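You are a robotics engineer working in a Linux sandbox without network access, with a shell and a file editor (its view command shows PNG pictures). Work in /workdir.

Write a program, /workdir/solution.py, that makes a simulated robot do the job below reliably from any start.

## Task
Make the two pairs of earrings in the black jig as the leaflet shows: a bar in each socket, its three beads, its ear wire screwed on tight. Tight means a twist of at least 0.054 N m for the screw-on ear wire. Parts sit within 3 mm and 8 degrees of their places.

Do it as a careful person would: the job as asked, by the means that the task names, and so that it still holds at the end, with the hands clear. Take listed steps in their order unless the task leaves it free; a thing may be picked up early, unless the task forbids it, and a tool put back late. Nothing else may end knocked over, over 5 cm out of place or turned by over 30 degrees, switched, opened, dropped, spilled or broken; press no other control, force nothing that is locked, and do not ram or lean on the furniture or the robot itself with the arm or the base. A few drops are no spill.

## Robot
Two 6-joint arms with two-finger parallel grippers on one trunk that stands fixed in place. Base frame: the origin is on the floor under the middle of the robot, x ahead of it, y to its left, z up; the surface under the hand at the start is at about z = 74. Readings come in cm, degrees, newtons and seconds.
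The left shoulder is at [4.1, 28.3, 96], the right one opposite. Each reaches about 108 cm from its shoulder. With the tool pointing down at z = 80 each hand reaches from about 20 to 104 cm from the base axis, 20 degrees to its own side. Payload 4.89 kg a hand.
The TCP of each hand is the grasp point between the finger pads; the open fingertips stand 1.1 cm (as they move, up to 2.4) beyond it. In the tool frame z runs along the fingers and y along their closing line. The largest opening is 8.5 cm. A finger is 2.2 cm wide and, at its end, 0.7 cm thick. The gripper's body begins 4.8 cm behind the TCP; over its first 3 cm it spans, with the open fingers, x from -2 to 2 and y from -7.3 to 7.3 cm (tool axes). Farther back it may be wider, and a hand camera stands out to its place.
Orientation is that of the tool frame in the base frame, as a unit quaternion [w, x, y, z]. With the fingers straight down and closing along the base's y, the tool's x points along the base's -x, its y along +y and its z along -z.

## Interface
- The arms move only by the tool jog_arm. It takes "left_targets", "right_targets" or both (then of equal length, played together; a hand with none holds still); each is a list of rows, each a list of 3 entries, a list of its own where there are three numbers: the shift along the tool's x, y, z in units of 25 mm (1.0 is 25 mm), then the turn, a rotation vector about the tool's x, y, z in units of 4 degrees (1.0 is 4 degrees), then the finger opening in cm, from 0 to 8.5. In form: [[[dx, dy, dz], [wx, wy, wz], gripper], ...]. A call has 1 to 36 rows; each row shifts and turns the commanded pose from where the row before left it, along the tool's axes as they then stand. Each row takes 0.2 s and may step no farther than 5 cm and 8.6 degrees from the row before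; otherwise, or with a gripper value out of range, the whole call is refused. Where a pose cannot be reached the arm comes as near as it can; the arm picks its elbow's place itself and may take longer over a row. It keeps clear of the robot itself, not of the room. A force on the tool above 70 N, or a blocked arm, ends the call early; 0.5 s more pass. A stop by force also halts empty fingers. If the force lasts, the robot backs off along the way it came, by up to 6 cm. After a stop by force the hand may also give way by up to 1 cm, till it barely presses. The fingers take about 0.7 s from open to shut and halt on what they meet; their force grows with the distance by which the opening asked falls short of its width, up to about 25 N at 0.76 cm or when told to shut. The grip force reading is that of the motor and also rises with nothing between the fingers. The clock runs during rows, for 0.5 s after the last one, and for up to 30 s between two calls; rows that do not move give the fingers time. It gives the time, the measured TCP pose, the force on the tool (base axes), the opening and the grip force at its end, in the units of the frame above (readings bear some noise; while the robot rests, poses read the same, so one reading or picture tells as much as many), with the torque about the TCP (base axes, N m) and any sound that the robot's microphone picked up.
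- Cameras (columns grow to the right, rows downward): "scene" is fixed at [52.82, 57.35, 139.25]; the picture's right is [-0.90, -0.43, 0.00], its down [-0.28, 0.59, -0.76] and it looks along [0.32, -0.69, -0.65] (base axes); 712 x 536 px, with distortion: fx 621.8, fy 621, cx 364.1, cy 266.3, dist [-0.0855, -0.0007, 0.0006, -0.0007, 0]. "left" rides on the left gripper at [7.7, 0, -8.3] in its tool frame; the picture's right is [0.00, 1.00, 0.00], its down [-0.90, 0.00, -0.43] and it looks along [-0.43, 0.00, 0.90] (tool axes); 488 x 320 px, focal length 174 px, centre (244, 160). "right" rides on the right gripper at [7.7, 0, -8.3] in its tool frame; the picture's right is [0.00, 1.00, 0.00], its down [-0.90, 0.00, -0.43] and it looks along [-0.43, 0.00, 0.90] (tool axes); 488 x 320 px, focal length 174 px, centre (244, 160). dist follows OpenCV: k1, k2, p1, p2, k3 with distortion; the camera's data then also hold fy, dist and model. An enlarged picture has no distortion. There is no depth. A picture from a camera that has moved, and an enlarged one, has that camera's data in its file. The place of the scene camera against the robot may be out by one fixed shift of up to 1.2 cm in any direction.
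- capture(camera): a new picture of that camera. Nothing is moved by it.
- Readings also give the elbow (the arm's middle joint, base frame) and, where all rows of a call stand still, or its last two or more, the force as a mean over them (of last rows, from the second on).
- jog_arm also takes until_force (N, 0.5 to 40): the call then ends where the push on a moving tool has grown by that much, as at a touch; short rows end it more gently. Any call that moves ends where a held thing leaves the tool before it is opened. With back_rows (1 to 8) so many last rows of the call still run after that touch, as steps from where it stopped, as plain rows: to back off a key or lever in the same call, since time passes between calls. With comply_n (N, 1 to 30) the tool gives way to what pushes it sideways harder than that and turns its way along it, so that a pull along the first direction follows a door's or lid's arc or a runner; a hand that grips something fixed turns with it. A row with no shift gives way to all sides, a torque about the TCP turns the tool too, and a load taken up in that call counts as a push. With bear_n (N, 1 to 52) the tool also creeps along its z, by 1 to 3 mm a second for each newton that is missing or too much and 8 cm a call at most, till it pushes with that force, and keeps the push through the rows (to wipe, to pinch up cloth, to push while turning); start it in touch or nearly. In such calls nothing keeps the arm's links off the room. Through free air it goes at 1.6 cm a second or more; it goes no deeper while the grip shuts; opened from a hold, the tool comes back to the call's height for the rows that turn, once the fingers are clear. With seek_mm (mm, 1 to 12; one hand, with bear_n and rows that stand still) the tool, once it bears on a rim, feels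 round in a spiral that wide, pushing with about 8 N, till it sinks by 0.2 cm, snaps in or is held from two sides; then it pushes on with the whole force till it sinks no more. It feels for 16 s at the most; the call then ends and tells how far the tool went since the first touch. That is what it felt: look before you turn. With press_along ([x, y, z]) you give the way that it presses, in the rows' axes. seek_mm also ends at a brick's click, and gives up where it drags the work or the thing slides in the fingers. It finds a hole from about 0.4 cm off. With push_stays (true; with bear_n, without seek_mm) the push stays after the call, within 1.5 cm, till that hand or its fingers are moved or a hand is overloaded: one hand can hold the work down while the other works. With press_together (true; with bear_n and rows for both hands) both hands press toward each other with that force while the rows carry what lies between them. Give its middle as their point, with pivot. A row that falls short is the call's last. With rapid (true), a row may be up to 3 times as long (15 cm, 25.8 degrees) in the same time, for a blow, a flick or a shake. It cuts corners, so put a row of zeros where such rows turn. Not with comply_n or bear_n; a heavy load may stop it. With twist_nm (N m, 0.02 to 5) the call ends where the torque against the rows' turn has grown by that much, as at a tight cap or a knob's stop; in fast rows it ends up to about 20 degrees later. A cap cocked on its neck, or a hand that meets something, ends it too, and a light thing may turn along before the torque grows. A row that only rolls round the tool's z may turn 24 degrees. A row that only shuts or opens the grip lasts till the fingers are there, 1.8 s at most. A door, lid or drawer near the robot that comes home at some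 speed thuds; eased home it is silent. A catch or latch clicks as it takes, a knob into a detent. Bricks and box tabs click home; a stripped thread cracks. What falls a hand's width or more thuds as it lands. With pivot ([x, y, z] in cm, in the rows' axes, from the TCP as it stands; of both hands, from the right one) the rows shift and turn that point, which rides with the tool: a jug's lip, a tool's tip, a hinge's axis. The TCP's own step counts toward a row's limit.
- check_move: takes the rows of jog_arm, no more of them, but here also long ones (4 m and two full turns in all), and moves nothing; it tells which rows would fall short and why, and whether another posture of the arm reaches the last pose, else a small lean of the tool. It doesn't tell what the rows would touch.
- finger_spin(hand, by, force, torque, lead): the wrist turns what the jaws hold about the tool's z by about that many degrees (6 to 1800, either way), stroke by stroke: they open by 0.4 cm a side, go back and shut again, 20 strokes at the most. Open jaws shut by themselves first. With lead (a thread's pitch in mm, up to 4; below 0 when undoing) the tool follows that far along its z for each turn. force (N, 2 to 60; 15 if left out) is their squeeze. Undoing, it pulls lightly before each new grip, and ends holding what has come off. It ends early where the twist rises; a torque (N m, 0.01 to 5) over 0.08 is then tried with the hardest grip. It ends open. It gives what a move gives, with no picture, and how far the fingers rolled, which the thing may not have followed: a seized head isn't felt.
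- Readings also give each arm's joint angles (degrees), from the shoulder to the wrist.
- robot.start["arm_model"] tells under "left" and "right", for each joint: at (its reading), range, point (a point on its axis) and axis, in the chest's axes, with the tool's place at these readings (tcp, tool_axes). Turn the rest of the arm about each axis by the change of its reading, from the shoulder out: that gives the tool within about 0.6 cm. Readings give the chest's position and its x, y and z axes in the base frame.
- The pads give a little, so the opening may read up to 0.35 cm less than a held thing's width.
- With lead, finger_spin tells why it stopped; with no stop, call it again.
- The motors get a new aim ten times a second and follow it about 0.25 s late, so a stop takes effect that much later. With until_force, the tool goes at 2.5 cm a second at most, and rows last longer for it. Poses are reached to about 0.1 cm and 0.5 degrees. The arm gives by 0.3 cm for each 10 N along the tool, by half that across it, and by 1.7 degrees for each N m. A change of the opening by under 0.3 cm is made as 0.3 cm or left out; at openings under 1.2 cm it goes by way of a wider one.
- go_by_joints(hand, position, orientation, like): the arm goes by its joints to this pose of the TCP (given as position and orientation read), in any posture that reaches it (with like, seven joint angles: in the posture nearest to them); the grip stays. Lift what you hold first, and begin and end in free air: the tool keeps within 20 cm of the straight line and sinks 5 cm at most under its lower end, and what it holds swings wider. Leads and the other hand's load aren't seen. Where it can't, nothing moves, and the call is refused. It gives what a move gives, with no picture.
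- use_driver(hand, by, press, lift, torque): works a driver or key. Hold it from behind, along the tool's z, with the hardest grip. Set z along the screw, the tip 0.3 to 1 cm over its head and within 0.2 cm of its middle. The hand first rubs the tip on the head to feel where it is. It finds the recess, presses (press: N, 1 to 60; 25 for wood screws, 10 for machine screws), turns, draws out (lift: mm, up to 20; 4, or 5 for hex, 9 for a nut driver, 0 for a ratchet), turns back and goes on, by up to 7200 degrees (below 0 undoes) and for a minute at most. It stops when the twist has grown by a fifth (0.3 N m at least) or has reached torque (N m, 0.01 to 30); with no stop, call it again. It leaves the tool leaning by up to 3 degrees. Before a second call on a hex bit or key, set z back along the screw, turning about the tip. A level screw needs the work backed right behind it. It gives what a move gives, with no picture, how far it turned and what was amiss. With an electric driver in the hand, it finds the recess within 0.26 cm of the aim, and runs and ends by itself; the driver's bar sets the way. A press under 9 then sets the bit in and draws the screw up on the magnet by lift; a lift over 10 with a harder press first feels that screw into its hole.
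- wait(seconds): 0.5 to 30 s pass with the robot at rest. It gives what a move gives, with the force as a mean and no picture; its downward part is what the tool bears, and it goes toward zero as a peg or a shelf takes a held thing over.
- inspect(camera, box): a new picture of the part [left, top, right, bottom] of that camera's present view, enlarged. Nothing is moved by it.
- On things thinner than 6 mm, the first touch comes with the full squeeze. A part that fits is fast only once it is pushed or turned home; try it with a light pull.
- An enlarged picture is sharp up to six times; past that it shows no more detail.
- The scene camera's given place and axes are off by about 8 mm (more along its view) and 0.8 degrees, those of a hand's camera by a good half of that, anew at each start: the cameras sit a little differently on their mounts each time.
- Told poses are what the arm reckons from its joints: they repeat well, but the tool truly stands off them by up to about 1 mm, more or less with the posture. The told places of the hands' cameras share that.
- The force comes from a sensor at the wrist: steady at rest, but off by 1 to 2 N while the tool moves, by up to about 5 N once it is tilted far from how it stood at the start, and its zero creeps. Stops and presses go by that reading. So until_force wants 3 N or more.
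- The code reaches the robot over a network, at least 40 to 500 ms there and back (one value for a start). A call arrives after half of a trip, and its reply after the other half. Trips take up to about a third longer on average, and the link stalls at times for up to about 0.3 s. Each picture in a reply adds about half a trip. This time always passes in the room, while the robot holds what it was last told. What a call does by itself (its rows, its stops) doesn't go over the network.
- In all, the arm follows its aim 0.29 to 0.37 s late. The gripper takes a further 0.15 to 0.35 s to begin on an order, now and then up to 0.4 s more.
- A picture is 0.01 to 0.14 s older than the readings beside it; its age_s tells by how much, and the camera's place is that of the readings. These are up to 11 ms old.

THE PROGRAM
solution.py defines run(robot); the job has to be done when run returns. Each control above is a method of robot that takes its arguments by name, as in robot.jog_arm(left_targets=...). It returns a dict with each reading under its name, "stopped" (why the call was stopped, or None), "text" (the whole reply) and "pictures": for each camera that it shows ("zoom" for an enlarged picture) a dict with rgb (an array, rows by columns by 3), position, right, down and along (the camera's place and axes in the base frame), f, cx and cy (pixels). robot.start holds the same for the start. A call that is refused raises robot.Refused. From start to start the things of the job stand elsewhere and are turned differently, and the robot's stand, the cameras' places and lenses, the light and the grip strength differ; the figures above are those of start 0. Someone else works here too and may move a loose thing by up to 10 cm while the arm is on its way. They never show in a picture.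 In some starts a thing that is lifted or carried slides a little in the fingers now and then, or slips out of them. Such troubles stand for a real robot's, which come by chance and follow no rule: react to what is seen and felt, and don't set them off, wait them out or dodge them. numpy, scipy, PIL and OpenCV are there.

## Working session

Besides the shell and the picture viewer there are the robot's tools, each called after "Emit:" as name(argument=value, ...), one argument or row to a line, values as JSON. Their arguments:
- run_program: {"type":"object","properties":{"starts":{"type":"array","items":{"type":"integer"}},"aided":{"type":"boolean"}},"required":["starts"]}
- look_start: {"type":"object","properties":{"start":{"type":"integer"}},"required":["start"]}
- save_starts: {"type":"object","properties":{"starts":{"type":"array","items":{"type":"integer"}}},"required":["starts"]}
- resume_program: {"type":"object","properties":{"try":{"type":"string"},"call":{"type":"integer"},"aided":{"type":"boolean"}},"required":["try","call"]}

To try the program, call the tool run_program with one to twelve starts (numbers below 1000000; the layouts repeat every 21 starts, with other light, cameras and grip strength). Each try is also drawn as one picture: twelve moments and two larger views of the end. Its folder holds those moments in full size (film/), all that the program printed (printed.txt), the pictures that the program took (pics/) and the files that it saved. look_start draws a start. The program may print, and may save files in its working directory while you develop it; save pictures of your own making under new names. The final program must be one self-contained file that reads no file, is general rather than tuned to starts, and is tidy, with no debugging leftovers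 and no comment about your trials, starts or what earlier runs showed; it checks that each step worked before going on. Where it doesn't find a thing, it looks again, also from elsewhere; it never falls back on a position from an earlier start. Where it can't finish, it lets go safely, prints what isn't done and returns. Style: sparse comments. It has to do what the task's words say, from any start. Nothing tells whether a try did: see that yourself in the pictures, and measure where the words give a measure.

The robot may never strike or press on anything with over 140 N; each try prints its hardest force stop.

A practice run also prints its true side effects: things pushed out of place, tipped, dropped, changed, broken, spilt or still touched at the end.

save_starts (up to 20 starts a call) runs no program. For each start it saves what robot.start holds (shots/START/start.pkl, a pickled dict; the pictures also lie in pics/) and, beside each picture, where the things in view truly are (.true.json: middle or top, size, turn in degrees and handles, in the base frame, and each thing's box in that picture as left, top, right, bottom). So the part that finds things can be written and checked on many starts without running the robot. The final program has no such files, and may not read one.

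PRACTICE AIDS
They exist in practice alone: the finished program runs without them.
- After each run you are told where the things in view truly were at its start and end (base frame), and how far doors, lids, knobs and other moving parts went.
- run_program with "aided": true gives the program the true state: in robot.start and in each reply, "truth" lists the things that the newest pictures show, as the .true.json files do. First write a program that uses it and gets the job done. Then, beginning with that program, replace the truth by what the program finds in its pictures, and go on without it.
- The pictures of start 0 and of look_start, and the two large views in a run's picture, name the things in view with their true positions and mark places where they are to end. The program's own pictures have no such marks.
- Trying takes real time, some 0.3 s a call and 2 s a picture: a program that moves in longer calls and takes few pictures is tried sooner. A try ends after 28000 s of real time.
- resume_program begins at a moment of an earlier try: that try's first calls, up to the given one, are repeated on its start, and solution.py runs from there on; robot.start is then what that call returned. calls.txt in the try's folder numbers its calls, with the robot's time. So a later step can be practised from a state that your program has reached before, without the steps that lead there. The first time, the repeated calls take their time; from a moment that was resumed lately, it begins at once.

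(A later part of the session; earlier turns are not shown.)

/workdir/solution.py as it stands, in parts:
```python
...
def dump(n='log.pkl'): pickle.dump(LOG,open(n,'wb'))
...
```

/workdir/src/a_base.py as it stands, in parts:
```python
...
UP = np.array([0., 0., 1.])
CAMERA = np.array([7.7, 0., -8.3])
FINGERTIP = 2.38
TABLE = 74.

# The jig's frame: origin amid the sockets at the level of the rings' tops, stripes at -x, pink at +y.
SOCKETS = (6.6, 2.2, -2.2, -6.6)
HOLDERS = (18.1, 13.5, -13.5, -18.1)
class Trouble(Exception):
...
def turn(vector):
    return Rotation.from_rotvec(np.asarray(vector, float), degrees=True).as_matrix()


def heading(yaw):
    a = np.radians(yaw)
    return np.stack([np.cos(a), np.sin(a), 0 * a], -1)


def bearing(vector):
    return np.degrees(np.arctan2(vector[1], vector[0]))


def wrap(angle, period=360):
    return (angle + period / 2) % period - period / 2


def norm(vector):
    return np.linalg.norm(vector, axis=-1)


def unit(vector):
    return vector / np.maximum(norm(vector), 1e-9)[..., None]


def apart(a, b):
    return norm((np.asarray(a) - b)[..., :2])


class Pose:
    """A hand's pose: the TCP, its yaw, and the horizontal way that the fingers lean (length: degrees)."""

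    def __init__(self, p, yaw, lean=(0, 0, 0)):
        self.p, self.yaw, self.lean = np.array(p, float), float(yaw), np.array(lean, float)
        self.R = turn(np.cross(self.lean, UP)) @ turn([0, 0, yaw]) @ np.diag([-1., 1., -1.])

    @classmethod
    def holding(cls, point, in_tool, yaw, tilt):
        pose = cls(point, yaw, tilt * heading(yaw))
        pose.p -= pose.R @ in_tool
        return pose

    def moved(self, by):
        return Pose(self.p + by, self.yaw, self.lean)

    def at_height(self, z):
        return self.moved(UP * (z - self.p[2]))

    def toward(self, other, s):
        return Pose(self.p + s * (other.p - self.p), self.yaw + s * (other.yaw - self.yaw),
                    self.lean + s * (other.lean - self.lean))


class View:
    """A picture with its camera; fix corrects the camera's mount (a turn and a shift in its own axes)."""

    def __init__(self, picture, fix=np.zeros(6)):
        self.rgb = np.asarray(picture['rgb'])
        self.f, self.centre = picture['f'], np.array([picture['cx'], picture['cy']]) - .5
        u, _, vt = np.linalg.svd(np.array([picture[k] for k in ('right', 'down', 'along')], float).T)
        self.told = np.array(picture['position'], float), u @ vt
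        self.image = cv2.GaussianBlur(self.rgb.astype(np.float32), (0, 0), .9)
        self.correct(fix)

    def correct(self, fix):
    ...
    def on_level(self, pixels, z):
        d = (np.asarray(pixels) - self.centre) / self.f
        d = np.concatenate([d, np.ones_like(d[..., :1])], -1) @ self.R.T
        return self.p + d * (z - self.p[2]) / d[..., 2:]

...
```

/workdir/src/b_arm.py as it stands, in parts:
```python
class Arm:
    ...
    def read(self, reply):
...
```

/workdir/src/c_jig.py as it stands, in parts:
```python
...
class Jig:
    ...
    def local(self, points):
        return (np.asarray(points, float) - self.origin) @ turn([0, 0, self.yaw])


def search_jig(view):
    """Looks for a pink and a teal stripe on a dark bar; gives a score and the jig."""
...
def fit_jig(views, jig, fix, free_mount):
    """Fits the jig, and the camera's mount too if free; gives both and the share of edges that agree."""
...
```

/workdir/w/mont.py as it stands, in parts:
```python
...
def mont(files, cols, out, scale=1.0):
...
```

```bash
cd /workdir; cat src/b_arm.py src/c_jig.py
```

```text
class Arm:
    def __init__(self, robot, name):
        self.robot, self.name = robot, name
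        self.fix = np.zeros(6)
        self.jig = None
        model, chest = robot.start['arm_model'][name], np.array(robot.start['chest position'])
        joints, across = np.array(model['point']) + chest, unit(np.array(model['axis'][1]))
        tcp, along = np.array(model['tcp']) + chest, np.array(model['tool_axes'][2])
        self.base = joints[0]
        self.hand_length = (tcp - joints[5]) @ along
        wrist = tcp - self.hand_length * along
        self.upper, self.fore, self.link = (norm(np.cross(d, across)) for d in (
            joints[3] - joints[1], joints[4] - joints[3], wrist - joints[4]))
        self.offset = (wrist - self.base) @ across
        self.home = Pose(self.base + [42, 0, 8], 0)
        self.yaw = 0
        self.read(robot.start)
        self.grip = min(self.opening, 8.5)

    def read(self, reply):
        w, x, y, z = reply[self.name + '_orientation']
        self.p, self.R = np.array(reply[self.name + '_position']), Rotation.from_quat([x, y, z, w]).as_matrix()
        self.opening = reply[self.name + '_opening']
        self.force = np.array(reply[self.name + '_wrist_force'])
        self.twist = reply[self.name + '_moment'][2]
        along = self.R[:, 2]
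        lean = unit(along * [1, 1, 0]) * np.degrees(np.arctan2(norm(along[:2]), -along[2]))
        self.yaw += wrap(bearing(-turn(np.cross(UP, lean)) @ self.R[:, 0]) - self.yaw)
        self.pose = Pose(self.p, self.yaw, lean)

    def posture(self, pose, bend=14):
        """The pose with its yaw wound into the last joint's range, and points along the arm; None if out of reach."""
        wrist = pose.p - self.hand_length * pose.R[:, 2]
        away = apart(wrist, self.base)
        if away < 30:
            return None
        swing = bearing(wrist - self.base) - np.degrees(np.arcsin(self.offset / away))
        out, across = heading(swing), heading(swing + 90)
        link = unit(np.cross(pose.R[:, 2], across))
        knuckle = wrist - self.link * link
        r, h = (knuckle - self.base) @ out, knuckle[2] - self.base[2]
        cos = (r * r + h * h - self.upper ** 2 - self.fore ** 2) / (2 * self.upper * self.fore)
        roll = np.degrees(np.arctan2(link @ pose.R[:, 1], -link @ pose.R[:, 0]))
        if not -.85 < cos < np.cos(np.radians(bend)) or abs(roll) > 170:
            return None
        lift = np.arctan2(h, r) + np.arctan2(self.fore * np.sqrt(1 - cos * cos), self.upper + self.fore * cos)
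        elbow = self.base + self.upper * (np.cos(lift) * out + np.sin(lift) * UP)
        end = knuckle - self.offset * across
        wound = Pose(pose.p, swing - roll + wrap(pose.yaw - swing + roll), pose.lean)
        return wound, np.vstack([wrist, knuckle, np.linspace(end, elbow, 4)])

    def within_reach(self, pose):
        """A pose in free air, drawn toward the shoulder as far as it takes to reach it."""
        inward = unit((self.base - pose.p) * [1, 1, 0])
        for step in np.arange(0, 15, .5):
            if self.posture(pose.moved(step * inward), 10):
                return pose.moved(step * inward)
        return pose

    def jog(self, rows, **options):
        """Plays rows of (shift, turn, opening); tells whether they ran without a stop."""
        rows = [[[float(x) / 2.5 for x in d], [float(x) / 4 for x in w], float(g)] for d, w, g in rows]
        for first in range(0, len(rows), 36):
            reply = self.robot.jog_arm(**{self.name + '_targets': rows[first:first + 36]}, **options)
            self.read(reply)
            if reply['stopped']:
                return False
        return True

    def still(self, count=1):
        return [((0, 0, 0), (0, 0, 0), self.grip)] * count

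    def go(self, *poses, step=3.6, settle=0, **options):
        rows, start, p, R = [], self.pose, self.p, self.R
        for goal in poses:
            angle = np.hypot(goal.yaw - start.yaw, norm(goal.lean - start.lean))
            count = int(max(norm(goal.p - start.p) / step, angle / 7.6)) + 1
            for k in range(count):
                pose = start.toward(goal, (k + 1) / count)
                rows.append((R.T @ (pose.p - p), Rotation.from_matrix(R.T @ pose.R).as_rotvec(True), self.grip))
                p, R = pose.p, pose.R
            rows += self.still(settle if goal is poses[-1] else 1)
            start = goal
        return self.jog(rows, **options)

    def shift(self, by, step=2., **options):
        count = int(norm(by) / step) + 1
        return self.jog([(self.R.T @ by / count, (0, 0, 0), self.grip)] * count, **options)

    def trim(self, point):
        """The arm moves in whole millimetres; this takes the nearest one."""
        for _ in range(2):
            error = point - self.p
            if abs(error[:2]).max() < .065 and abs(error[2]) < .09:
                break
            self.shift(np.round(error, 1))

    def feel(self, by, force=4, step=.15):
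        """Moves till a touch; tells whether there was one."""
        return not self.shift(np.asarray(by, float), step, until_force=force)

        self.grip = opening
        self.jog(self.still())

    def capture(self):
        return View(self.robot.capture(camera=self.name)['pictures'][self.name], self.fix)

    def inspect(self, point, span):
        """An enlarged picture, span wide at the point."""
        x, y, z = self.R.T @ (point - self.p) - CAMERA
        depth = max(.903 * z - .43 * x, 1)
        width = int(np.clip(174.5 * span / depth, 82, 480))
        size = np.array([width, round(width * 320 / 488)])
        middle = np.array([244, 160]) + 174.5 / depth * np.array([y, -.903 * x - .43 * z])
        corner = np.clip(np.round(middle - size / 2), 0, [488, 320] - size)
        reply = self.robot.inspect(camera=self.name, box=[int(v) for v in (*corner, *(corner + size))])
        return View(reply['pictures']['zoom'], self.fix)


@dataclass
class Jig:
    origin: np.ndarray
    yaw: float

    def place(self, points):
        return np.asarray(points, float) @ turn([0, 0, self.yaw]).T + self.origin

    def local(self, points):
        return (np.asarray(points, float) - self.origin) @ turn([0, 0, self.yaw])


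def search_jig(view):
    """Looks for a pink and a teal stripe on a dark bar; gives a score and the jig."""
    cell, z = .25, TABLE + 2.1
    x, y = np.meshgrid(np.arange(35, 125, cell), np.arange(-60, 60, cell), indexing='ij')
    grid = np.stack([x, y, 0 * x + z], -1)
    pixels = view.pixel(grid)
    seen = view.shows(pixels)
    image = sample(view.image, pixels)
    tint = tints(image)
    pink, teal = (blur(np.clip(tint[k], 0, .25) * seen, .8) for k in ('pink', 'teal'))
    light = blur(np.log(image.mean(-1) + 20), 1.5)

    def at(field, yaw, *spots):
        shifts = Jig(np.zeros(3), yaw).place([(*s, 0) for s in spots]) / cell
        return np.array([cv2.warpAffine(field, np.float32([[1, 0, -dy], [0, 1, -dx]]), field.shape[::-1])
                         for dx, dy, _ in shifts])

    best = (0, None)
    for yaw in range(-180, 180, 5):
        stripes = [at(f, yaw, *[(-2.05, s * t) for t in (1.4, 3.4, 5.4, 7.4)]).mean(0)
                   - at(f, yaw, (-4.2, s * 4.4), (0, s * 4.4), (-2.05, -s * 4.4)).max(0) for f, s in ((pink, 1), (teal, -1))]
        dark = (at(light, yaw, (5.5, 6), (5.5, -6), (-6, 6), (-6, -6)).mean(0)
                - at(light, yaw, (1.7, 0), (1.7, 4.4), (1.7, -4.4), (1.7, 8), (1.7, -8)).mean(0))
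        score = np.sqrt(np.maximum(stripes[0], 0) * np.maximum(stripes[1], 0)) * np.clip(dark * 2 + .2, 0, 1)
        i = np.unravel_index(score.argmax(), score.shape)
        if score[i] > best[0]:
            best = (score[i], Jig(grid[i] + .36 * UP, yaw))
    return best


def jig_edges():
    """Points on the rims of the rings and stripes, their tangents, and the colour that falls off outward."""
    a = np.arange(0, 360, 10.)
    edges = [(1.054 * heading(a) + [0, y, 0], heading(a + 90), (1, 0, 0)) for y in SOCKETS]
    for y0, y1, colour in ((.8, 8, (1, 0, 0)), (-8, -.8, (0, 1, 0))):
        corners = np.array([[-2.49, y0, -.36], [-1.6, y0, -.36], [-1.6, y1, -.36], [-2.49, y1, -.36]])
        for a, b, count in zip(corners, np.roll(corners, -1, 0), (4, 16, 4, 16)):
            edges.append((np.linspace(a, b, count + 2)[1:-1], np.tile(unit(b - a), (count, 1)), colour))
    return (np.vstack([e[0] for e in edges]), np.vstack([e[1] for e in edges]),
            np.vstack([np.tile(e[2], (len(e[0]), 1)) for e in edges]).astype(np.float32))


def snap(profiles, offsets, reach):
    """The place and height of each profile's best peak near its middle."""
    k = np.clip(np.argmax(profiles * np.exp(-.5 * (offsets / reach) ** 2), 1), 1, len(offsets) - 2)
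    a, b, c = (profiles[np.arange(len(k)), k + d] for d in (-1, 0, 1))
    return offsets[k] + np.clip(.5 * (a - c) / np.minimum(a - 2 * b + c, -1e-6), -1, 1) * (offsets[1] - offsets[0]), b


def fit_jig(views, jig, fix, free_mount):
    """Fits the jig, and the camera's mount too if free; gives both and the share of edges that agree."""
    points, tangents, colours = jig_edges()
    x = np.r_[jig.origin, jig.yaw, fix]
    slack = np.r_[.1, .1, 1 if free_mount else 30, .01, np.full(6, 1 if free_mount else 1e3)]
    prior = x.copy()
    for stage, reach in enumerate((4, 4, 3, 2, 2)):
        now, found = Jig(x[:3], x[3]), []
        for view in views:
            u = view.correct(x[4:]).pixel(now.place(points))
            n = unit(view.pixel(now.place(points + .01 * tangents)) - u)[:, ::-1] * [-1, 1]
            m = np.flatnonzero(view.shows(u, 6))
            u, n = u[m], n[m]

            def fall(at):
                return ((sample(view.image, at - .5 * n) - sample(view.image, at + .5 * n)) * colours[m]).sum(-1)

            if stage == 0:
                shifts = np.mgrid[-36:37:1.5, -36:37:1.5].reshape(2, -1).T
                u = u + shifts[np.sqrt(np.maximum(fall(u + shifts[:, None]), 0)).sum(1).argmax()]
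            offsets = np.arange(-reach - .5, reach + .6, .5)
            d, height = snap(fall(u + offsets[:, None, None] * n).T, offsets, reach)
            good = height > 2.5
            found.append((m[good], (u + d[:, None] * n)[good], n[good], len(m)))

        def misfit(x):
            placed = Jig(x[:3], x[3]).place(points)
            return np.concatenate([((view.correct(x[4:]).pixel(placed[m]) - u) * n).sum(1)
                                   for view, (m, u, n, _) in zip(views, found)] + [(x - prior) * slack])

        x = least_squares(misfit, x, loss='soft_l1', f_scale=.5).x
    agree = (abs(misfit(x)[:-10]) < 1).sum() / max(sum(f[3] for f in found), 50)
    return Jig(x[:3], x[3]), x[4:], agree
```

```bash
cd /workdir; cat dev/base1.py | head -150; cat w/mont.py; cat w/t_jig.py; ls start0/pics shots/0/pics runs/007_start4 | head -60
```

```text
import os
MODEL=pickle.load(open('/workdir/shots/4/start.pkl','rb'))['arm_model']
class G(H):
    def __init__(s,robot,n):
        super().__init__(robot,n);s.k=Kin(MODEL[n],np.array([0,0,96.]))
    def ok(s,p,R,b=12):
        q=s.k.solve(np.array(p,float),R);return q is not None and q['bend']>b and abs(q['roll'])<168
    def viewpose(s,X,dist,yaw,tilt,ang=12):
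        R=ori(yaw,tilt);ray=R@np.array([-np.sin(np.radians(ang)),0,np.cos(np.radians(ang))])
        return np.array(X)-dist*ray-R@np.array([7.7,0,-8.3]),R
    def to(s,p,R=None,g=None,**k):
        s.cp=s.p.copy();s.go(p,R,g,**k)
    def fine(s,p,R=None,g=None):
        s.to(p,R,g)
        for _ in range(2):
            e=np.round(np.array(p)-s.p,1)
            if abs(e).max()<.05: break
            s.go(s.cp+e)
        s.say('fine',np.array(p)-s.p)
    def rel(s,d,**k): return s.go(s.cp+np.array(d,float),**k)
    def push(s,d,F=4,step=.15,**k):
        r=s.go(s.cp+np.array(d,float),step=step,until_force=F,**k);s.say('push');return r
    def say(s,t='',*a):
        print(t,*a,'| t',s.r['time_s'],'p',s.p,'open',s.open,'F',s.r[s.n+'_wrist_force'],'M',s.r[s.n+'_moment'],'gf',s.r[s.n+'_grip_force'],[l for l in s.r['text'].split('\n') if not l.startswith(('left','right','chest','time'))])
LOG=[]
def rec(tag,h,r):
    p=list(r['pictures'].values())[0];LOG.append(dict(tag=tag,hand=h.n,open=h.open,tp=h.p.copy(),tR=h.R.copy(),**p));dump();return p
def dump(n='log.pkl'): pickle.dump(LOG,open(n,'wb'))
def tr(r,key): return [(t['name'][:14],t['centre'],t['yaw'],t['tilt']) for t in r.get('truth',[]) if key(t)]
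import sys, cv2, numpy as np
def mont(files, cols, out, scale=1.0):
    ims=[cv2.imread(f) if isinstance(f,str) else f for f in files]
    if scale!=1: ims=[cv2.resize(i,None,fx=scale,fy=scale,interpolation=cv2.INTER_AREA if scale<1 else cv2.INTER_CUBIC) for i in ims]
    h=max(i.shape[0] for i in ims); w=max(i.shape[1] for i in ims)
    rows=(len(ims)+cols-1)//cols
    M=np.zeros((rows*h,cols*w,3),np.uint8)
    for k,i in enumerate(ims):
        M[k//cols*h:k//cols*h+i.shape[0],k%cols*w:k%cols*w+i.shape[1]]=i
    cv2.imwrite(out,M)
if __name__=='__main__':
    mont(sys.argv[4:],int(sys.argv[2]),sys.argv[1],float(sys.argv[3]))
import pickle,sys,time,glob,json
exec(''.join(open(f'/workdir/src/{f}.py').read() for f in ('a_base','c_jig')))
np.set_printoptions(precision=2,suppress=True)
for s in eval(sys.argv[1]):
    st=pickle.load(open(f'/workdir/shots/{s}/start.pkl','rb'));o=[]
    for c,p in st['pictures'].items():
        t=time.time();sc,j=search_jig(View(p));o.append(f"{c} {sc:.3f} {j and j.origin[:2]} {j and j.yaw}")
    print(s,*o,round(time.time()-t,1),sep=' | ')
runs/007_start4:
calls.txt
film
film.png
log.pkl
pics
printed.txt
solution.py

shots/0/pics:
000_left.json
000_left.png
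000_left.true.json
000_right.json
000_right.png
000_right.true.json
000_scene.json
000_scene.png
000_scene.true.json

start0/pics:
000_left.json
000_left.png
000_right.json
000_right.png
000_scene.json
000_scene.png
```

View /workdir/start0/pics/000_scene.png

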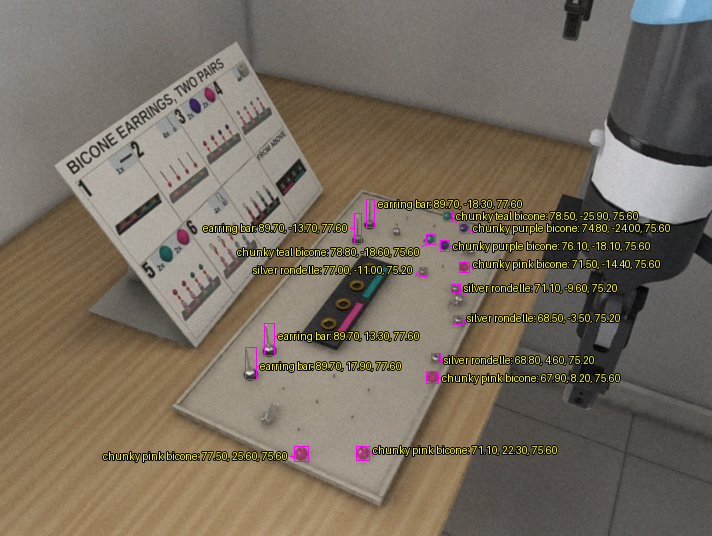

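```bash
cd /workdir; python3 -c "
import sys; sys.path.insert(0,'w')
from mont import mont
import cv2
ims=[]
for s in [1,3,7,10,11,12]:
    im=cv2.imread(f'shots/{s}/pics/000_scene.png'); cv2.putText(im,str(s),(10,30),0,1,(0,0,255),2); ims.append(im)
mont(ims,3,'w/m1.png',0.9)
"; python3 - <<'E'
import json,glob
for s in range(21):
    T={}
    for f in glob.glob(f'/workdir/shots/{s}/pics/*.true.json'):
        d=json.load(open(f))
        d=d if isinstance(d,list) else d.get('things',d)
        for t in d:
            T[(t['name'],tuple(t['centre']))]=t
    print(s,len(T),' '.join(f"{k[0].replace('chunky ','').replace(' bicone','').replace('silver ','').replace('earring ','')[:4]}({k[1][0]:.0f},{k[1][1]:.0f},{k[1][2]:.1f}{','+str(int(t['tilt'])) if t.get('tilt',0)>2 else ''})" for k,t in sorted(T.items()) if 'bar' not in k[0]))
E
```

```text
0 16 pink(68,8,75.6,6) pink(71,22,75.6) pink(72,-14,75.6) pink(78,26,75.6,5) purp(75,-24,75.6) purp(76,-18,75.6) teal(78,-26,75.6) teal(79,-19,75.6) rond(68,-4,75.2) rond(69,5,75.2) rond(71,-10,75.2) rond(77,-11,75.2)
1 16 pink(68,11,75.6) pink(69,23,75.6) pink(76,9,75.6) pink(82,26,75.6,5) purp(71,-12,75.6) purp(78,-22,75.6) teal(65,0,74.8) teal(84,-34,74.8) rond(66,-6,74.4) rond(81,15,75.2) rond(92,29,74.4) rond(93,-29,74.4)
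2 16 pink(72,24,75.6) pink(74,-14,75.7) pink(78,17,75.6) pink(84,14,75.6) purp(82,-34,74.8) purp(83,-18,75.6) teal(70,-26,75.6) teal(91,-31,74.8) rond(65,-4,74.4) rond(68,-17,75.2) rond(69,17,75.2) rond(76,24,75.2)
3 16 pink(66,6,74.8) pink(69,3,75.6) pink(71,-1,75.6) pink(71,24,74.8) purp(65,-2,74.8) purp(80,-29,75.6) teal(76,10,75.6) teal(78,-34,74.8) rond(69,-17,75.2) rond(70,-12,75.2) rond(79,15,75.2) rond(82,12,75.2)
4 16 pink(65,-9,74.8) pink(69,17,75.6) pink(71,2,75.6) pink(72,33,74.8) purp(74,-10,75.6) purp(82,-19,75.6) teal(65,-18,74.8) teal(86,-20,75.6) rond(70,-6,75.2) rond(71,11,75.2) rond(77,-6,75.2) rond(81,24,75.2)
5 16 pink(73,0,75.6) pink(77,7,75.6) pink(79,3,75.6) pink(91,19,74.8) purp(70,-8,75.6) purp(84,-33,75.6) teal(73,-44,74.8) teal(79,-1,75.6) rond(71,-18,75.2) rond(71,15,75.2) rond(81,14,75.2) rond(84,-23,75.2)
6 16 pink(68,2,75.6,5) pink(71,14,75.6) pink(73,7,75.6) pink(78,25,75.6) purp(74,-26,75.6) purp(76,-17,75.6) teal(69,5,75.6) teal(86,-32,74.8) rond(70,-25,75.2) rond(72,-3,75.2) rond(76,21,75.2) rond(83,28,74.4)
7 16 pink(61,-6,74.7,55) pink(70,-0,75.6) pink(71,24,75.6) pink(76,28,74.8) purp(65,-14,74.8) purp(81,-34,74.8) teal(73,7,75.6) teal(75,-22,75.6) rond(70,-15,75.2) rond(73,18,75.2) rond(76,-14,75.2) rond(76,9,75.2)
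8 16 pink(72,6,75.6) pink(73,-8,75.6) pink(74,11,75.6) pink(82,30,74.8,180) purp(69,-6,75.6) purp(73,-25,75.6) teal(65,-5,74.8) teal(90,-33,74.8) rond(66,21,74.4) rond(70,-11,75.2) rond(72,-1,75.2) rond(83,-20,75.2)
9 16 pink(68,6,75.6) pink(72,23,75.6) pink(73,-11,75.6) pink(82,15,75.6) purp(72,0,75.6) purp(90,-28,74.8) teal(72,-6,75.6) teal(78,-31,74.8) rond(66,-5,74.4) rond(66,-1,74.4) rond(68,-14,75.2) rond(69,-19,75.2)
10 16 pink(73,-2,75.6) pink(76,-12,75.6) pink(78,10,75.6) pink(79,5,75.6) purp(73,-26,75.6) purp(97,-44,74.8) teal(81,-1,75.6) teal(91,-39,74.8) rond(73,13,75.2) rond(73,-16,75.2) rond(78,18,74.4) rond(84,-26,75.2)
11 16 pink(62,3,74.7,90) pink(70,11,75.6) pink(78,-15,75.6) pink(85,10,75.6) purp(70,-4,75.6) purp(72,-34,74.8) teal(65,-8,74.8) teal(84,-30,75.6) rond(68,-15,75.2) rond(70,-21,75.2) rond(71,2,75.2) rond(72,-24,75.2)
12 16 pink(46,-1,74.8) pink(63,-10,75.6) pink(70,-13,75.6) pink(85,-8,75.6) purp(90,-17,75.6,5) purp(107,-9,74.8) teal(95,-20,74.8) teal(98,-12,75.6) rond(54,-13,75.2) rond(63,-6,75.2) rond(63,-14,75.2) rond(86,-16,75.2)
13 16 pink(70,18,75.6) pink(70,3,75.6) pink(73,21,75.6) pink(94,28,74.8) purp(70,-17,75.6) purp(71,-23,75.6) teal(63,14,74.7,125) teal(89,-34,74.8) rond(65,-13,74.4) rond(72,-11,75.2) rond(82,-15,75.2) rond(84,-18,75.2)
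14 16 pink(72,7,75.6) pink(73,29,74.8) pink(78,9,75.6) pink(84,12,75.6) purp(69,-9,75.6) purp(72,-24,75.6) teal(62,0,74.8) teal(73,-32,74.7,55) rond(65,-16,74.4) rond(70,-5,75.2) rond(71,11,75.2) rond(77,-11,75.2)
15 16 pink(65,-6,74.8) pink(70,23,75.6) pink(75,10,75.6) pink(78,15,75.6) purp(76,-14,75.6) purp(80,-24,75.6) teal(70,9,75.6) teal(80,-21,75.6) rond(68,-15,75.2) rond(68,14,75.2) rond(72,31,74.4) rond(73,-20,75.2)
16 16 pink(69,24,75.6) pink(72,-7,75.6) pink(74,29,74.8) pink(81,24,75.6) purp(76,-14,75.6) purp(85,-34,74.8) teal(69,13,75.6) teal(83,-22,75.6) rond(65,14,74.4) rond(65,-14,74.4) rond(70,8,75.2) rond(94,-28,74.4)
17 16 pink(63,15,74.7,90) pink(68,-1,75.6) pink(70,11,75.6) pink(78,26,75.6) purp(86,-32,74.8) purp(93,-29,74.8) teal(74,-18,75.6) teal(80,-33,74.8) rond(65,-14,74.4) rond(69,-18,75.2) rond(74,9,75.2) rond(80,21,75.2)
18 16 pink(65,11,74.8) pink(68,0,75.6) pink(69,6,75.6) pink(81,-19,75.6) purp(71,-15,75.6) purp(89,-38,74.8) teal(75,-27,75.6) teal(76,5,75.6) rond(70,-22,75.2) rond(71,-7,75.2) rond(72,23,74.4) rond(75,19,75.2)
19 16 pink(68,-20,75.6) pink(69,9,75.6) pink(84,3,75.6) pink(86,-24,75.6) purp(63,-34,74.7,55) purp(90,-44,74.8) teal(72,-35,75.6) teal(74,-30,75.6) rond(65,-12,74.4) rond(66,-25,74.4) rond(69,-2,75.2) rond(86,7,75.2)
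20 16 pink(72,-5,75.6) pink(76,24,75.6) pink(79,28,74.8) pink(83,14,75.6) purp(63,-4,74.7,90) purp(78,-33,74.8) teal(76,-25,75.6) teal(77,-18,75.6) rond(65,12,74.4) rond(66,2,74.4) rond(74,10,75.2) rond(86,-17,75.2)
```

View /workdir/w/m1.png

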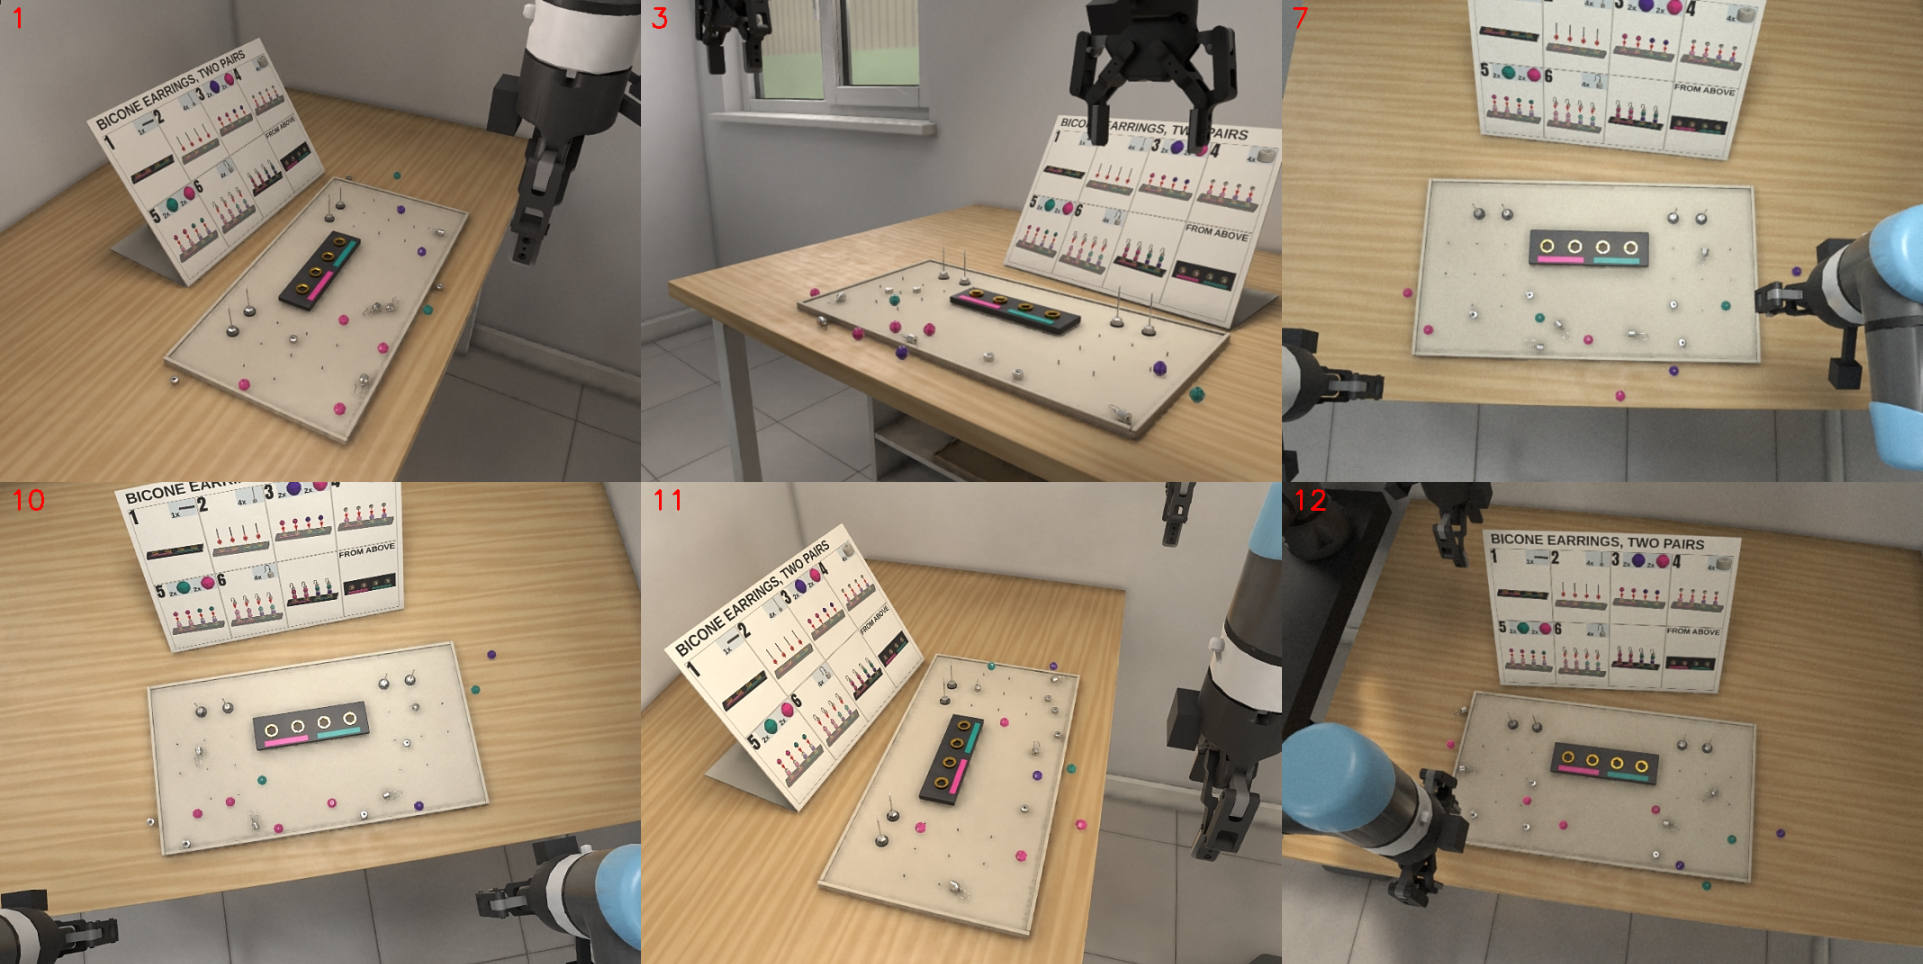

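```bash
cd /workdir; cat > w/geo4.py <<'E'
import pickle,sys,json,glob
exec(''.join(open(f'/workdir/src/{f}.py').read() for f in ('a_base','c_jig')))
np.set_printoptions(precision=1,suppress=True)
def und(p,u):
    K=np.array([[p['f'],0,p['cx']],[0,p.get('fy',p['f']),p['cy']],[0,0,1.]])
    return cv2.undistortPoints(np.array(u,float).reshape(-1,1,2),K,np.array(p.get('dist',[0]*5),float),P=K).reshape(-1,2)
D={7:((1282,0),dict(lb=[(1481,134),(1728,158)],tray=[(1429,179),(1753,186),(1760,360),(1413,356)])),
10:((0,482),dict(lb=[(173,652),(403,608)],lt=[(115,490)],tray=[(148,688),(452,642),(488,802),(163,853)])),
12:((1282,482),dict(lb=[(1500,684),(1719,692)],lt=[(1483,530),(1741,537)],tray=[(1475,692),(1755,724),(1751,880)])),
1:((0,0),dict(lb=[(188,285),(326,176)],lt=[(87,121),(260,38)],tray=[(333,178),(467,214),(346,441),(165,358)])),
11:((641,482),dict(lb=[(798,810),(923,667)],lt=[(664,648),(842,524)],tray=[(936,655),(1079,675),(1031,934),(819,884)]))}
for s,(o,d) in D.items():
    st=pickle.load(open(f'/workdir/shots/{s}/start.pkl','rb'));p=st['pictures']['scene'];v=View(p)
    sc,j=search_jig(v)
    f=lambda k,z:j.local(v.on_level(und(p,(np.array(d[k])-o)/.9),z))[:,:2].round(1).tolist()
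    print(s,j.origin,j.yaw,'tray',f('tray',75.3),'lb',f('lb',74))
    if 'lt' in d:
        for z in (92,95,98): print('   ',z,f('lt',z))
E
python3 w/geo4.py
```

```text
7 [83.8  1.  76.5] 0 tray [[11.3, 26.9], [11.1, -27.0], [-17.3, -27.1], [-17.8, 26.6]] lb [[20.1, 19.1], [16.5, -23.3]]
10 [90.8 -9.5 76.5] 0 tray [[11.1, 26.5], [11.2, -26.8], [-17.2, -26.7], [-17.1, 26.4]] lb [[17.6, 21.9], [19.6, -19.8]]
    92 [[39.1, 25.3]]
    95 [[36.7, 24.4]]
    98 [[34.3, 23.6]]
12 [76.2  0.2 76.5] 90 tray [[10.9, 26.3], [11.4, -26.9], [-17.1, -27.1]] lb [[13.9, 22.3], [17.8, -20.0]]
    92 [[35.8, 27.1], [40.5, -19.7]]
    95 [[33.1, 25.8], [37.6, -19.1]]
    98 [[30.5, 24.5], [34.8, -18.5]]
1 [83.8 -1.  76.5] 0 tray [[10.9, -26.6], [-17.4, -26.8], [-17.4, 26.8], [11.1, 26.6]] lb [[18.6, 11.9], [13.5, -28.5]]
    92 [[48.0, -0.4], [43.1, -51.7]]
    95 [[42.7, 3.7], [38.2, -44.3]]
    98 [[37.5, 7.8], [33.2, -36.8]]
11 [84.2 -5.5 76.5] 0 tray [[11.0, -26.8], [-17.5, -27.8], [-17.9, 26.3], [10.8, 26.7]] lb [[20.2, 15.1], [12.9, -24.0]]
    92 [[45.8, 3.7], [37.6, -45.8]]
    95 [[41.9, 7.1], [34.3, -39.5]]
    98 [[38.0, 10.5], [30.9, -33.1]]
```

```bash
cd /workdir; python3 - <<'E'
import re
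a=open('src/a_base.py').read()
a=a.replace('''TABLE = 74.

# The jig's frame: origin amid the sockets at the level of the rings' tops, stripes at -x, pink at +y.
SOCKETS''','''TABLE_HEIGHT = 74.

# All work is done in the jig's frame: origin amid the sockets, level with their rings, stripes at -x, pink at +y.
TABLE, TRAY = -2.48, -1.68
SOCKETS''')
a=a.replace('''class View:
    """A picture with its camera; fix corrects the camera's mount (a turn and a shift in its own axes)."""

    def __init__(self, picture, fix=np.zeros(6)):''','''class Frame:
    def __init__(self, origin=(0, 0, 0), yaw=0):
        self.origin, self.yaw, self.R = np.array(origin, float), yaw, turn([0, 0, yaw])

    def place(self, points):
        return np.asarray(points, float) @ self.R.T + self.origin

    def local(self, points):
        return (np.asarray(points, float) - self.origin) @ self.R


class View:
    """A picture with its camera; fix corrects the camera's mount (a turn and a shift in its own axes)."""

    def __init__(self, picture, frame=Frame(), fix=np.zeros(6)):''')
a=a.replace("self.told = np.array(picture['position'], float), u @ vt","self.told = frame.local(picture['position']), frame.R.T @ u @ vt")
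a=a.replace('''    @classmethod
    def holding(cls, point, in_tool, yaw, tilt):
        pose = cls(point, yaw, tilt * heading(yaw))
        pose.p -= pose.R @ in_tool
        return pose
''','''    @classmethod
    def holding(cls, point, in_tool, yaw, lean=(0, 0, 0)):
        pose = cls(point, yaw, lean)
        pose.p -= pose.R @ in_tool
        return pose
''')
open('src/a_base.py','w').write(a)
c=open('src/c_jig.py').read()
c=c[c.index('def search_jig'):]
c='\n\n'+c.replace('Jig(np.zeros(3), yaw)','Frame(yaw=yaw)').replace('Jig(','Frame(').replace('TABLE + 2.1','TABLE_HEIGHT + 2.1')
c=c.replace('''def fit_jig(views, jig, fix, free_mount):
    """Fits the jig, and the camera's mount too if free; gives both and the share of edges that agree."""''','''def fit_jig(views, fix, free_mount):
    """Fits the jig, and the camera's mount too if free; gives both and the share of edges that agree."""''').replace("np.r_[jig.origin, jig.yaw, fix]","np.r_[np.zeros(4), fix]")
open('src/c_jig.py','w').write(c)
E
cat > src/b_arm.py <<'E'


class Arm:
    """One arm, with its poses and pictures in the jig's frame as this arm sees it."""

    def __init__(self, robot, name, jig):
        self.robot, self.name = robot, name
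        model, chest = robot.start['arm_model'][name], np.array(robot.start['chest position'])
        joints, across = np.array(model['point']) + chest, unit(np.array(model['axis'][1]))
        tcp, along = np.array(model['tcp']) + chest, np.array(model['tool_axes'][2])
        self.hand_length = (tcp - joints[5]) @ along
        wrist = tcp - self.hand_length * along
        self.upper, self.fore, self.link = (norm(np.cross(d, across)) for d in (
            joints[3] - joints[1], joints[4] - joints[3], wrist - joints[4]))
        self.offset = (wrist - joints[0]) @ across
        self.base = jig.local(joints[0])
        self.home = Pose(jig.local(joints[0] * [1, .95, 1] + [42, 0, 8]), -jig.yaw)
        self.jig, self.fix, self.yaw = jig, np.zeros(6), -jig.yaw
        self.read(robot.start)
        self.grip = min(self.opening, 8.5)

    def read(self, reply):
        self.reply = reply
        w, x, y, z = reply[self.name + '_orientation']
        self.p = self.jig.local(reply[self.name + '_position'])
        self.R = self.jig.R.T @ Rotation.from_quat([x, y, z, w]).as_matrix()
        self.opening = reply[self.name + '_opening']
        self.force = np.array(reply[self.name + '_wrist_force']) @ self.jig.R
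        self.twist = reply[self.name + '_moment'][2]
        along = self.R[:, 2]
        lean = unit(along * [1, 1, 0]) * np.degrees(np.arctan2(norm(along[:2]), -along[2]))
        self.yaw += wrap(bearing(-turn(np.cross(UP, lean)) @ self.R[:, 0]) - self.yaw)
        self.pose = Pose(self.p, self.yaw, lean)

    def adopt(self, found):
        self.jig = Frame(self.jig.place(found.origin), self.jig.yaw + found.yaw)
        self.base = found.local(self.base)
        self.read(self.reply)

    def posture(self, pose, bend=14):
        """The pose with its yaw wound into the last joint's range, and points along the arm; None if out of reach."""
        wrist = pose.p - self.hand_length * pose.R[:, 2]
        away = apart(wrist, self.base)
        if away < 30:
            return None
        swing = bearing(wrist - self.base) - np.degrees(np.arcsin(self.offset / away))
        swing = wrap(swing + self.jig.yaw) - self.jig.yaw
        out, across = heading(swing), heading(swing + 90)
        link = unit(np.cross(pose.R[:, 2], across))
        knuckle = wrist - self.link * link
        r, h = (knuckle - self.base) @ out, knuckle[2] - self.base[2]
        cos = (r * r + h * h - self.upper ** 2 - self.fore ** 2) / (2 * self.upper * self.fore)
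        roll = np.degrees(np.arctan2(link @ pose.R[:, 1], -link @ pose.R[:, 0]))
        if not -.85 < cos < np.cos(np.radians(bend)) or abs(roll) > 170:
            return None
        lift = np.arctan2(h, r) + np.arctan2(self.fore * np.sqrt(1 - cos * cos), self.upper + self.fore * cos)
        elbow = self.base + self.upper * (np.cos(lift) * out + np.sin(lift) * UP)
        end = knuckle - self.offset * across
        wound = Pose(pose.p, swing - roll + wrap(pose.yaw - swing + roll), pose.lean)
        return wound, np.vstack([wrist, knuckle, np.linspace(end, elbow, 4)])

    def outward(self, point):
        return unit((point - self.base) * [1, 1, 0])

    def within_reach(self, pose):
        """A pose in free air, drawn toward the shoulder as far as it takes to reach it."""
        for step in np.arange(0, 15, .5):
            drawn = pose.moved(-step * self.outward(pose.p))
            if self.posture(drawn, 10):
                return drawn
        return pose

    def jog(self, rows, **options):
        """Plays rows of (shift, turn, opening); tells whether they ran without a stop."""
        rows = [[[float(x) / 2.5 for x in d], [float(x) / 4 for x in w], float(g)] for d, w, g in rows]
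        for first in range(0, len(rows), 36):
            self.read(self.robot.jog_arm(**{self.name + '_targets': rows[first:first + 36]}, **options))
            if self.reply['stopped']:
                return False
        return True

    def still(self, count=1):
        return [((0, 0, 0), (0, 0, 0), self.grip)] * count

    def go(self, *poses, step=3.6, settle=0, **options):
        rows, start, p, R = [], self.pose, self.p, self.R
        for goal in poses:
            angle = np.hypot(goal.yaw - start.yaw, norm(goal.lean - start.lean))
            count = int(max(norm(goal.p - start.p) / step, angle / 7.6)) + 1
            for k in range(count):
                pose = start.toward(goal, (k + 1) / count)
                rows.append((R.T @ (pose.p - p), Rotation.from_matrix(R.T @ pose.R).as_rotvec(True), self.grip))
                p, R = pose.p, pose.R
            rows += self.still(settle if goal is poses[-1] else 1)
            start = goal
        return self.jog(rows, **options)

    def shift(self, by, step=2., **options):
        count = int(norm(by) / step) + 1
        return self.jog([(self.R.T @ by / count, (0, 0, 0), self.grip)] * count, **options)

    def trim(self, point):
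        """The arm moves in whole millimetres; this takes the nearest one."""
        for _ in range(2):
            error = self.jig.R @ (point - self.p)
            if abs(error[:2]).max() < .065 and abs(error[2]) < .09:
                break
            self.shift(np.round(error, 1) @ self.jig.R)

    def feel(self, by, force=4, step=.15):
        """Moves till a touch; tells whether there was one."""
        return not self.shift(np.asarray(by, float), step, until_force=force)

    def set_grip(self, opening):
        self.grip = opening
        self.jog(self.still())

    def inspect(self, point, span):
        """An enlarged picture, span wide at the point."""
        x, y, z = self.R.T @ (point - self.p) - CAMERA
        depth = max(.903 * z - .43 * x, 1)
        width = int(np.clip(174.5 * span / depth, 82, 480))
        size = np.array([width, round(width * 320 / 488)])
        middle = np.array([244, 160]) + 174.5 / depth * np.array([y, -.903 * x - .43 * z])
        corner = np.clip(np.round(middle - size / 2), 0, [488, 320] - size)
        reply = self.robot.inspect(camera=self.name, box=[int(v) for v in (*corner, *(corner + size))])
        return View(reply['pictures']['zoom'], self.jig, self.fix)
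E
cat > src/d_bench.py <<'E'


def floor_at(point):
    x, y = np.asarray(point)[..., 0], np.asarray(point)[..., 1]
    return np.where((x > TRAY_FRONT) & (x < TRAY_BACK) & (abs(y) < TRAY_SIDE), TRAY, TABLE)


def beads_along(a, b, radius, spacing):
    points = np.linspace(a, b, int(norm(np.subtract(a, b)) / spacing) + 2)
    return np.c_[points, np.full(len(points), radius)]


def furniture():
    """The tray's rim, the jig and the room that the leaflet may take, as balls (x, y, z, radius)."""
    front, back, side = TRAY_FRONT + .2, TRAY_BACK - .2, TRAY_SIDE - .2
    corners = [(x, y, RIM - .2) for x, y in ((front, -side), (front, side), (back, side), (back, -side))]
    balls = [beads_along(a, b, .25, .4) for a, b in zip(corners, np.roll(corners, 1, 0))]
    balls += [beads_along((x, -9.4, -.75), (x, 9.4, -.75), .4, .7) for x in np.linspace(-2.6, 2.6, 6)]
    balls += [beads_along((14 + h / 2, -29, TABLE + h), (14 + h / 2, 29, TABLE + h), 1.5, 2) for h in range(0, 27, 2)]
    return np.vstack(balls)


def hand_boxes(opening):
    """The hand as boxes (low corner, high corner) in the half of the tool frame with y above 0."""
    g = opening / 2
    return np.array([[(-1.1, g, -1.4), (1.1, g + .7, FINGERTIP)], [(-1.1, g, -1.4), (1.1, g + 1.3, 1.5)],
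                     [(-1.4, g, -2), (1.4, g + 2.1, -.9)], [(-2, 0, -4), (2, g + 3.2, -1.8)],
                     [(-2, 0, -5.5), (2, g / 2 + 5, -4)], [(-3.8, 0, -8), (3.8, 6.9, -5.5)],
                     [(-4.6, 0, -22), (4.6, 4.6, -8)], [(4, 0, -12), (9.5, 2.5, -7.6)]])


def gap(pose, opening, balls):
    """How near the hand comes to any of the balls."""
    local = (balls[:, :3] - pose.p) @ pose.R
    near = norm(local - [0, 0, -8]) < 20
    local, boxes = local[near], hand_boxes(opening)[:, :, None]
    local[:, 1] = abs(local[:, 1])
    return np.min(norm(np.maximum(np.maximum(boxes[:, 0] - local, local - boxes[:, 1]), 0)) - balls[near, 3], initial=9)


class Bench:
    """What stands in the hands' way, and the ways round it."""

    def __init__(self, arms):
        self.arms, self.parts, self.fixed = arms, [], furniture()

    def other(self, arm):
        return self.arms[arm is self.arms[0]]

    def balls(self, without=()):
        return np.vstack([self.fixed] + [part.balls() for part in self.parts if part not in without])

    def fits(self, arm, pose, opening, balls, margin, bend=14):
        """The pose, wound, if the arm reaches it and has that margin there."""
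        found = arm.posture(pose, bend)
        if not found or gap(pose, opening, balls) < margin:
            return None
        camera = pose.p + pose.R @ CAMERA
        links = found[1]
        if camera[2] < floor_at(camera) + 2 or (norm(links[:, None] - self.fixed[::3, :3]).min() < 8):
            return None
        return found[0]

    def travel(self, arm, goal, load=0., without=(), settle=0):
        """Goes up, across and down, as low as is clear for the hand and for what hangs below it."""
        balls = self.balls(without)
        reach_down = balls + [0, 0, load, 0]
        start, opening = arm.pose, max(arm.grip, arm.opening)
        for rise in (0, 1.5, 3, 5, 7, 9, 12, 15, 18, 22, 26):
            level = min(start.p[2], goal.p[2]) + rise
            a, b = (arm.within_reach(p.at_height(level)) if level > p.p[2] else p for p in (start, goal))
            count = int(max(norm(b.p - a.p), abs(b.yaw - a.yaw) / 8)) + 2
            way = [a.toward(b, s) for s in np.linspace(0, 1, count)]
            if all(gap(p, opening, reach_down) > 1.2 for p in way) and all(arm.posture(p, 4) for p in way[::3]):
                break
        else:
            raise Trouble('no clear way for the hand')
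        stops = [p for p in (a, b) if p is not start and p is not goal]
        if not arm.go(*stops, goal, settle=settle):
            raise Trouble('the hand was stopped on its way')

    def park(self, arm):
        if norm(arm.p - arm.home.p) > 1:
            self.travel(arm, arm.home)

    def viewpoint(self, arm, point, distance, yaw, tilt=0, aside=12):
        """A free pose from which the camera sees the point, so many degrees aside of the fingers' way."""
        balls = self.balls()
        for back in range(0, 13, 3):
            in_tool = CAMERA + (distance + back) * turn([0, -aside, 0]) @ UP
            for extra in range(0, 50, 4):
                pose = Pose.holding(point, in_tool, yaw, tilt * heading(yaw) + extra * arm.outward(point))
                if arm.posture(pose):
                    pose = self.fits(arm, pose, arm.grip, balls, 1.5)
                    if pose:
                        return pose
                    break
        return None

    def look(self, arm, point, span, distance, yaw, tilt=0, aside=12):
        pose = self.viewpoint(arm, point, distance, yaw, tilt, aside)
        if pose is None:
            return None
        self.park(self.other(arm))
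        self.travel(arm, pose, settle=1)
        return arm.inspect(point, span)

    def nearest_arm(self, point):
        return min(self.arms, key=lambda arm: apart(point, arm.base))
E
sed -i 's/^TABLE, TRAY = -2.48, -1.68/TABLE, TRAY, RIM = -2.48, -1.68, -1.1\nTRAY_FRONT, TRAY_BACK, TRAY_SIDE = -17.3, 11.1, 26.8/' src/a_base.py
cat > dev/wrap.py <<'E'


import pickle as _pk, time as _tm, traceback as _tb
class _Rec:
    def __init__(s, robot):
        s.r, s.start, s.Refused, s.log = robot, robot.start, robot.Refused, []
        s.add('start', {}, robot.start)
    def add(s, name, kw, reply):
        d = dict(reply)
        d['pictures'] = {k: dict(p, rgb=cv2.imencode('.png', np.asarray(p['rgb']), [cv2.IMWRITE_PNG_COMPRESSION, 1])[1]) for k, p in (reply.get('pictures') or {}).items()}
        s.log.append((name, kw, d))
    def tag(s, *a, **k):
        s.log.append(('tag', k, a))
    def __getattr__(s, name):
        def call(**kw):
            reply = getattr(s.r, name)(**kw)
            s.add(name, kw, reply)
            s.last = reply
            return reply
        return call
_run = run
def run(robot):
    global REC
    np.set_printoptions(precision=2, suppress=True, linewidth=200)
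    REC = _Rec(robot)
    t0 = _tm.time()
    try:
        _run(REC)
    except Exception:
        print(_tb.format_exc()[-1500:])
    finally:
        _pk.dump(REC.log, open('log.pkl', 'wb'))
        print('calls', sum(l[0] != 'tag' for l in REC.log), 'real', round(_tm.time() - t0), 'cpu', round(_tm.process_time()))
E
cat > dev/collect1.py <<'E'


class Stub:
    def __init__(s, p, h, r): s.p, s.h, s.r = np.array(p, float), h, r
    def balls(s): return beads_along(s.p, s.p + s.h * UP, s.r, .5)

def run(robot):
    score, jig = max((search_jig(View(p)) for p in robot.start['pictures'].values()), key=lambda f: f[0])
    print('jig', score, jig.origin, jig.yaw)
    bench = Bench([Arm(robot, n, jig) for n in ('left', 'right')])
    bench.parts = [Stub((5.5, y, TRAY), 5, 1) for y in HOLDERS]
    for arm in bench.arms:
        arm.grip = 3
        bench.park(arm)
    for arm in bench.arms:
        base = bearing(-arm.base)
        robot.tag('cal', arm.name)
        v = bench.look(arm, np.zeros(3), 34, 27, base, 8)
        found, fix, agree = fit_jig([v], arm.fix, False)
        print(arm.name, 'first', found.origin, round(found.yaw, 2), round(agree, 2))
        arm.adopt(found)
        views = []
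        for d, y, t in ((24, 0, 0), (19, 45, 0), (23, 95, 5), (20, 20, 35), (17, 0, 15), (20, -45, 15), (23, -95, 5)):
            v = bench.look(arm, np.zeros(3), 21, d, base + y, t)
            if v: views.append(v)
        found, arm.fix, agree = fit_jig(views, arm.fix, True)
        arm.adopt(found)
        print(arm.name, len(views), arm.jig.origin, round(arm.jig.yaw, 2), arm.fix, round(agree, 2), robot.last.get('time_s'), arm.reply['time_s'])
        robot.tag('arm', arm.name, origin=arm.jig.origin, yaw=arm.jig.yaw, fix=arm.fix)
    things = {}
    for k, y in enumerate((-28, -9.3, 9.3, 28)):
        for x in (-19, -6, 6)[::(-1) ** k]:
            p = np.array([x, y, TRAY])
            arm = bench.nearest_arm(p * [0, 1, 0])
            robot.tag('survey', arm.name)
            if bench.look(arm, p, 29, 25, 0, 0, 10) is None: print('no view', p); continue
            for t in robot.last.get('truth', []):
                things[t['name'], tuple(t['centre'])] = t
    robot.tag('things', list(things.values()))
    print(len(things), arm.reply['time_s'])
    L = sorted(things.values(), key=lambda t: -jig.local(t['centre'])[1])
    nb = 0
    for t in L:
        if 'bar' in t['name'] or not any(k in t['name'] for k in ('bicone', 'rond', 'wire')): continue
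        if 'bicone' in t['name'] and t['tilt'] % 180 < 2:
            nb += 1
            if nb % 2: continue
        arm = bench.nearest_arm(jig.local(t['centre']))
        p = arm.jig.local(t['centre'])
        base = bearing(p - arm.base)
        looks = [(17, 0, 0, 3), (16, 0, 0, 28)]
        if 5 < t['tilt'] < 170 and 'bicone' in t['name']: looks += [(17, 90, 10, 28), (17, -90, 10, 28), (16, 0, 25, 25), (16, 45, 25, 25), (16, -45, 25, 25)]
        for d, y, tl, a in looks:
            robot.tag('close', arm.name, thing=t, look=(d, y, tl, a))
            if bench.look(arm, p, 6, d, base + y, tl, a) is None: print('no view', p)
    print(arm.reply['time_s'])
E
cat > build.py <<'E'
import sys,glob
src=''.join(open(f).read() for f in sorted(glob.glob('/workdir/src/*.py')))
for extra in sys.argv[1:]:
    src+=open(f'/workdir/dev/{extra}.py').read()
open('/workdir/solution.py','w').write(src)
compile(src,'solution.py','exec')
print(len(src.splitlines()),'lines')
E
python3 build.py collect1 wrap
```

```text
546 lines
```

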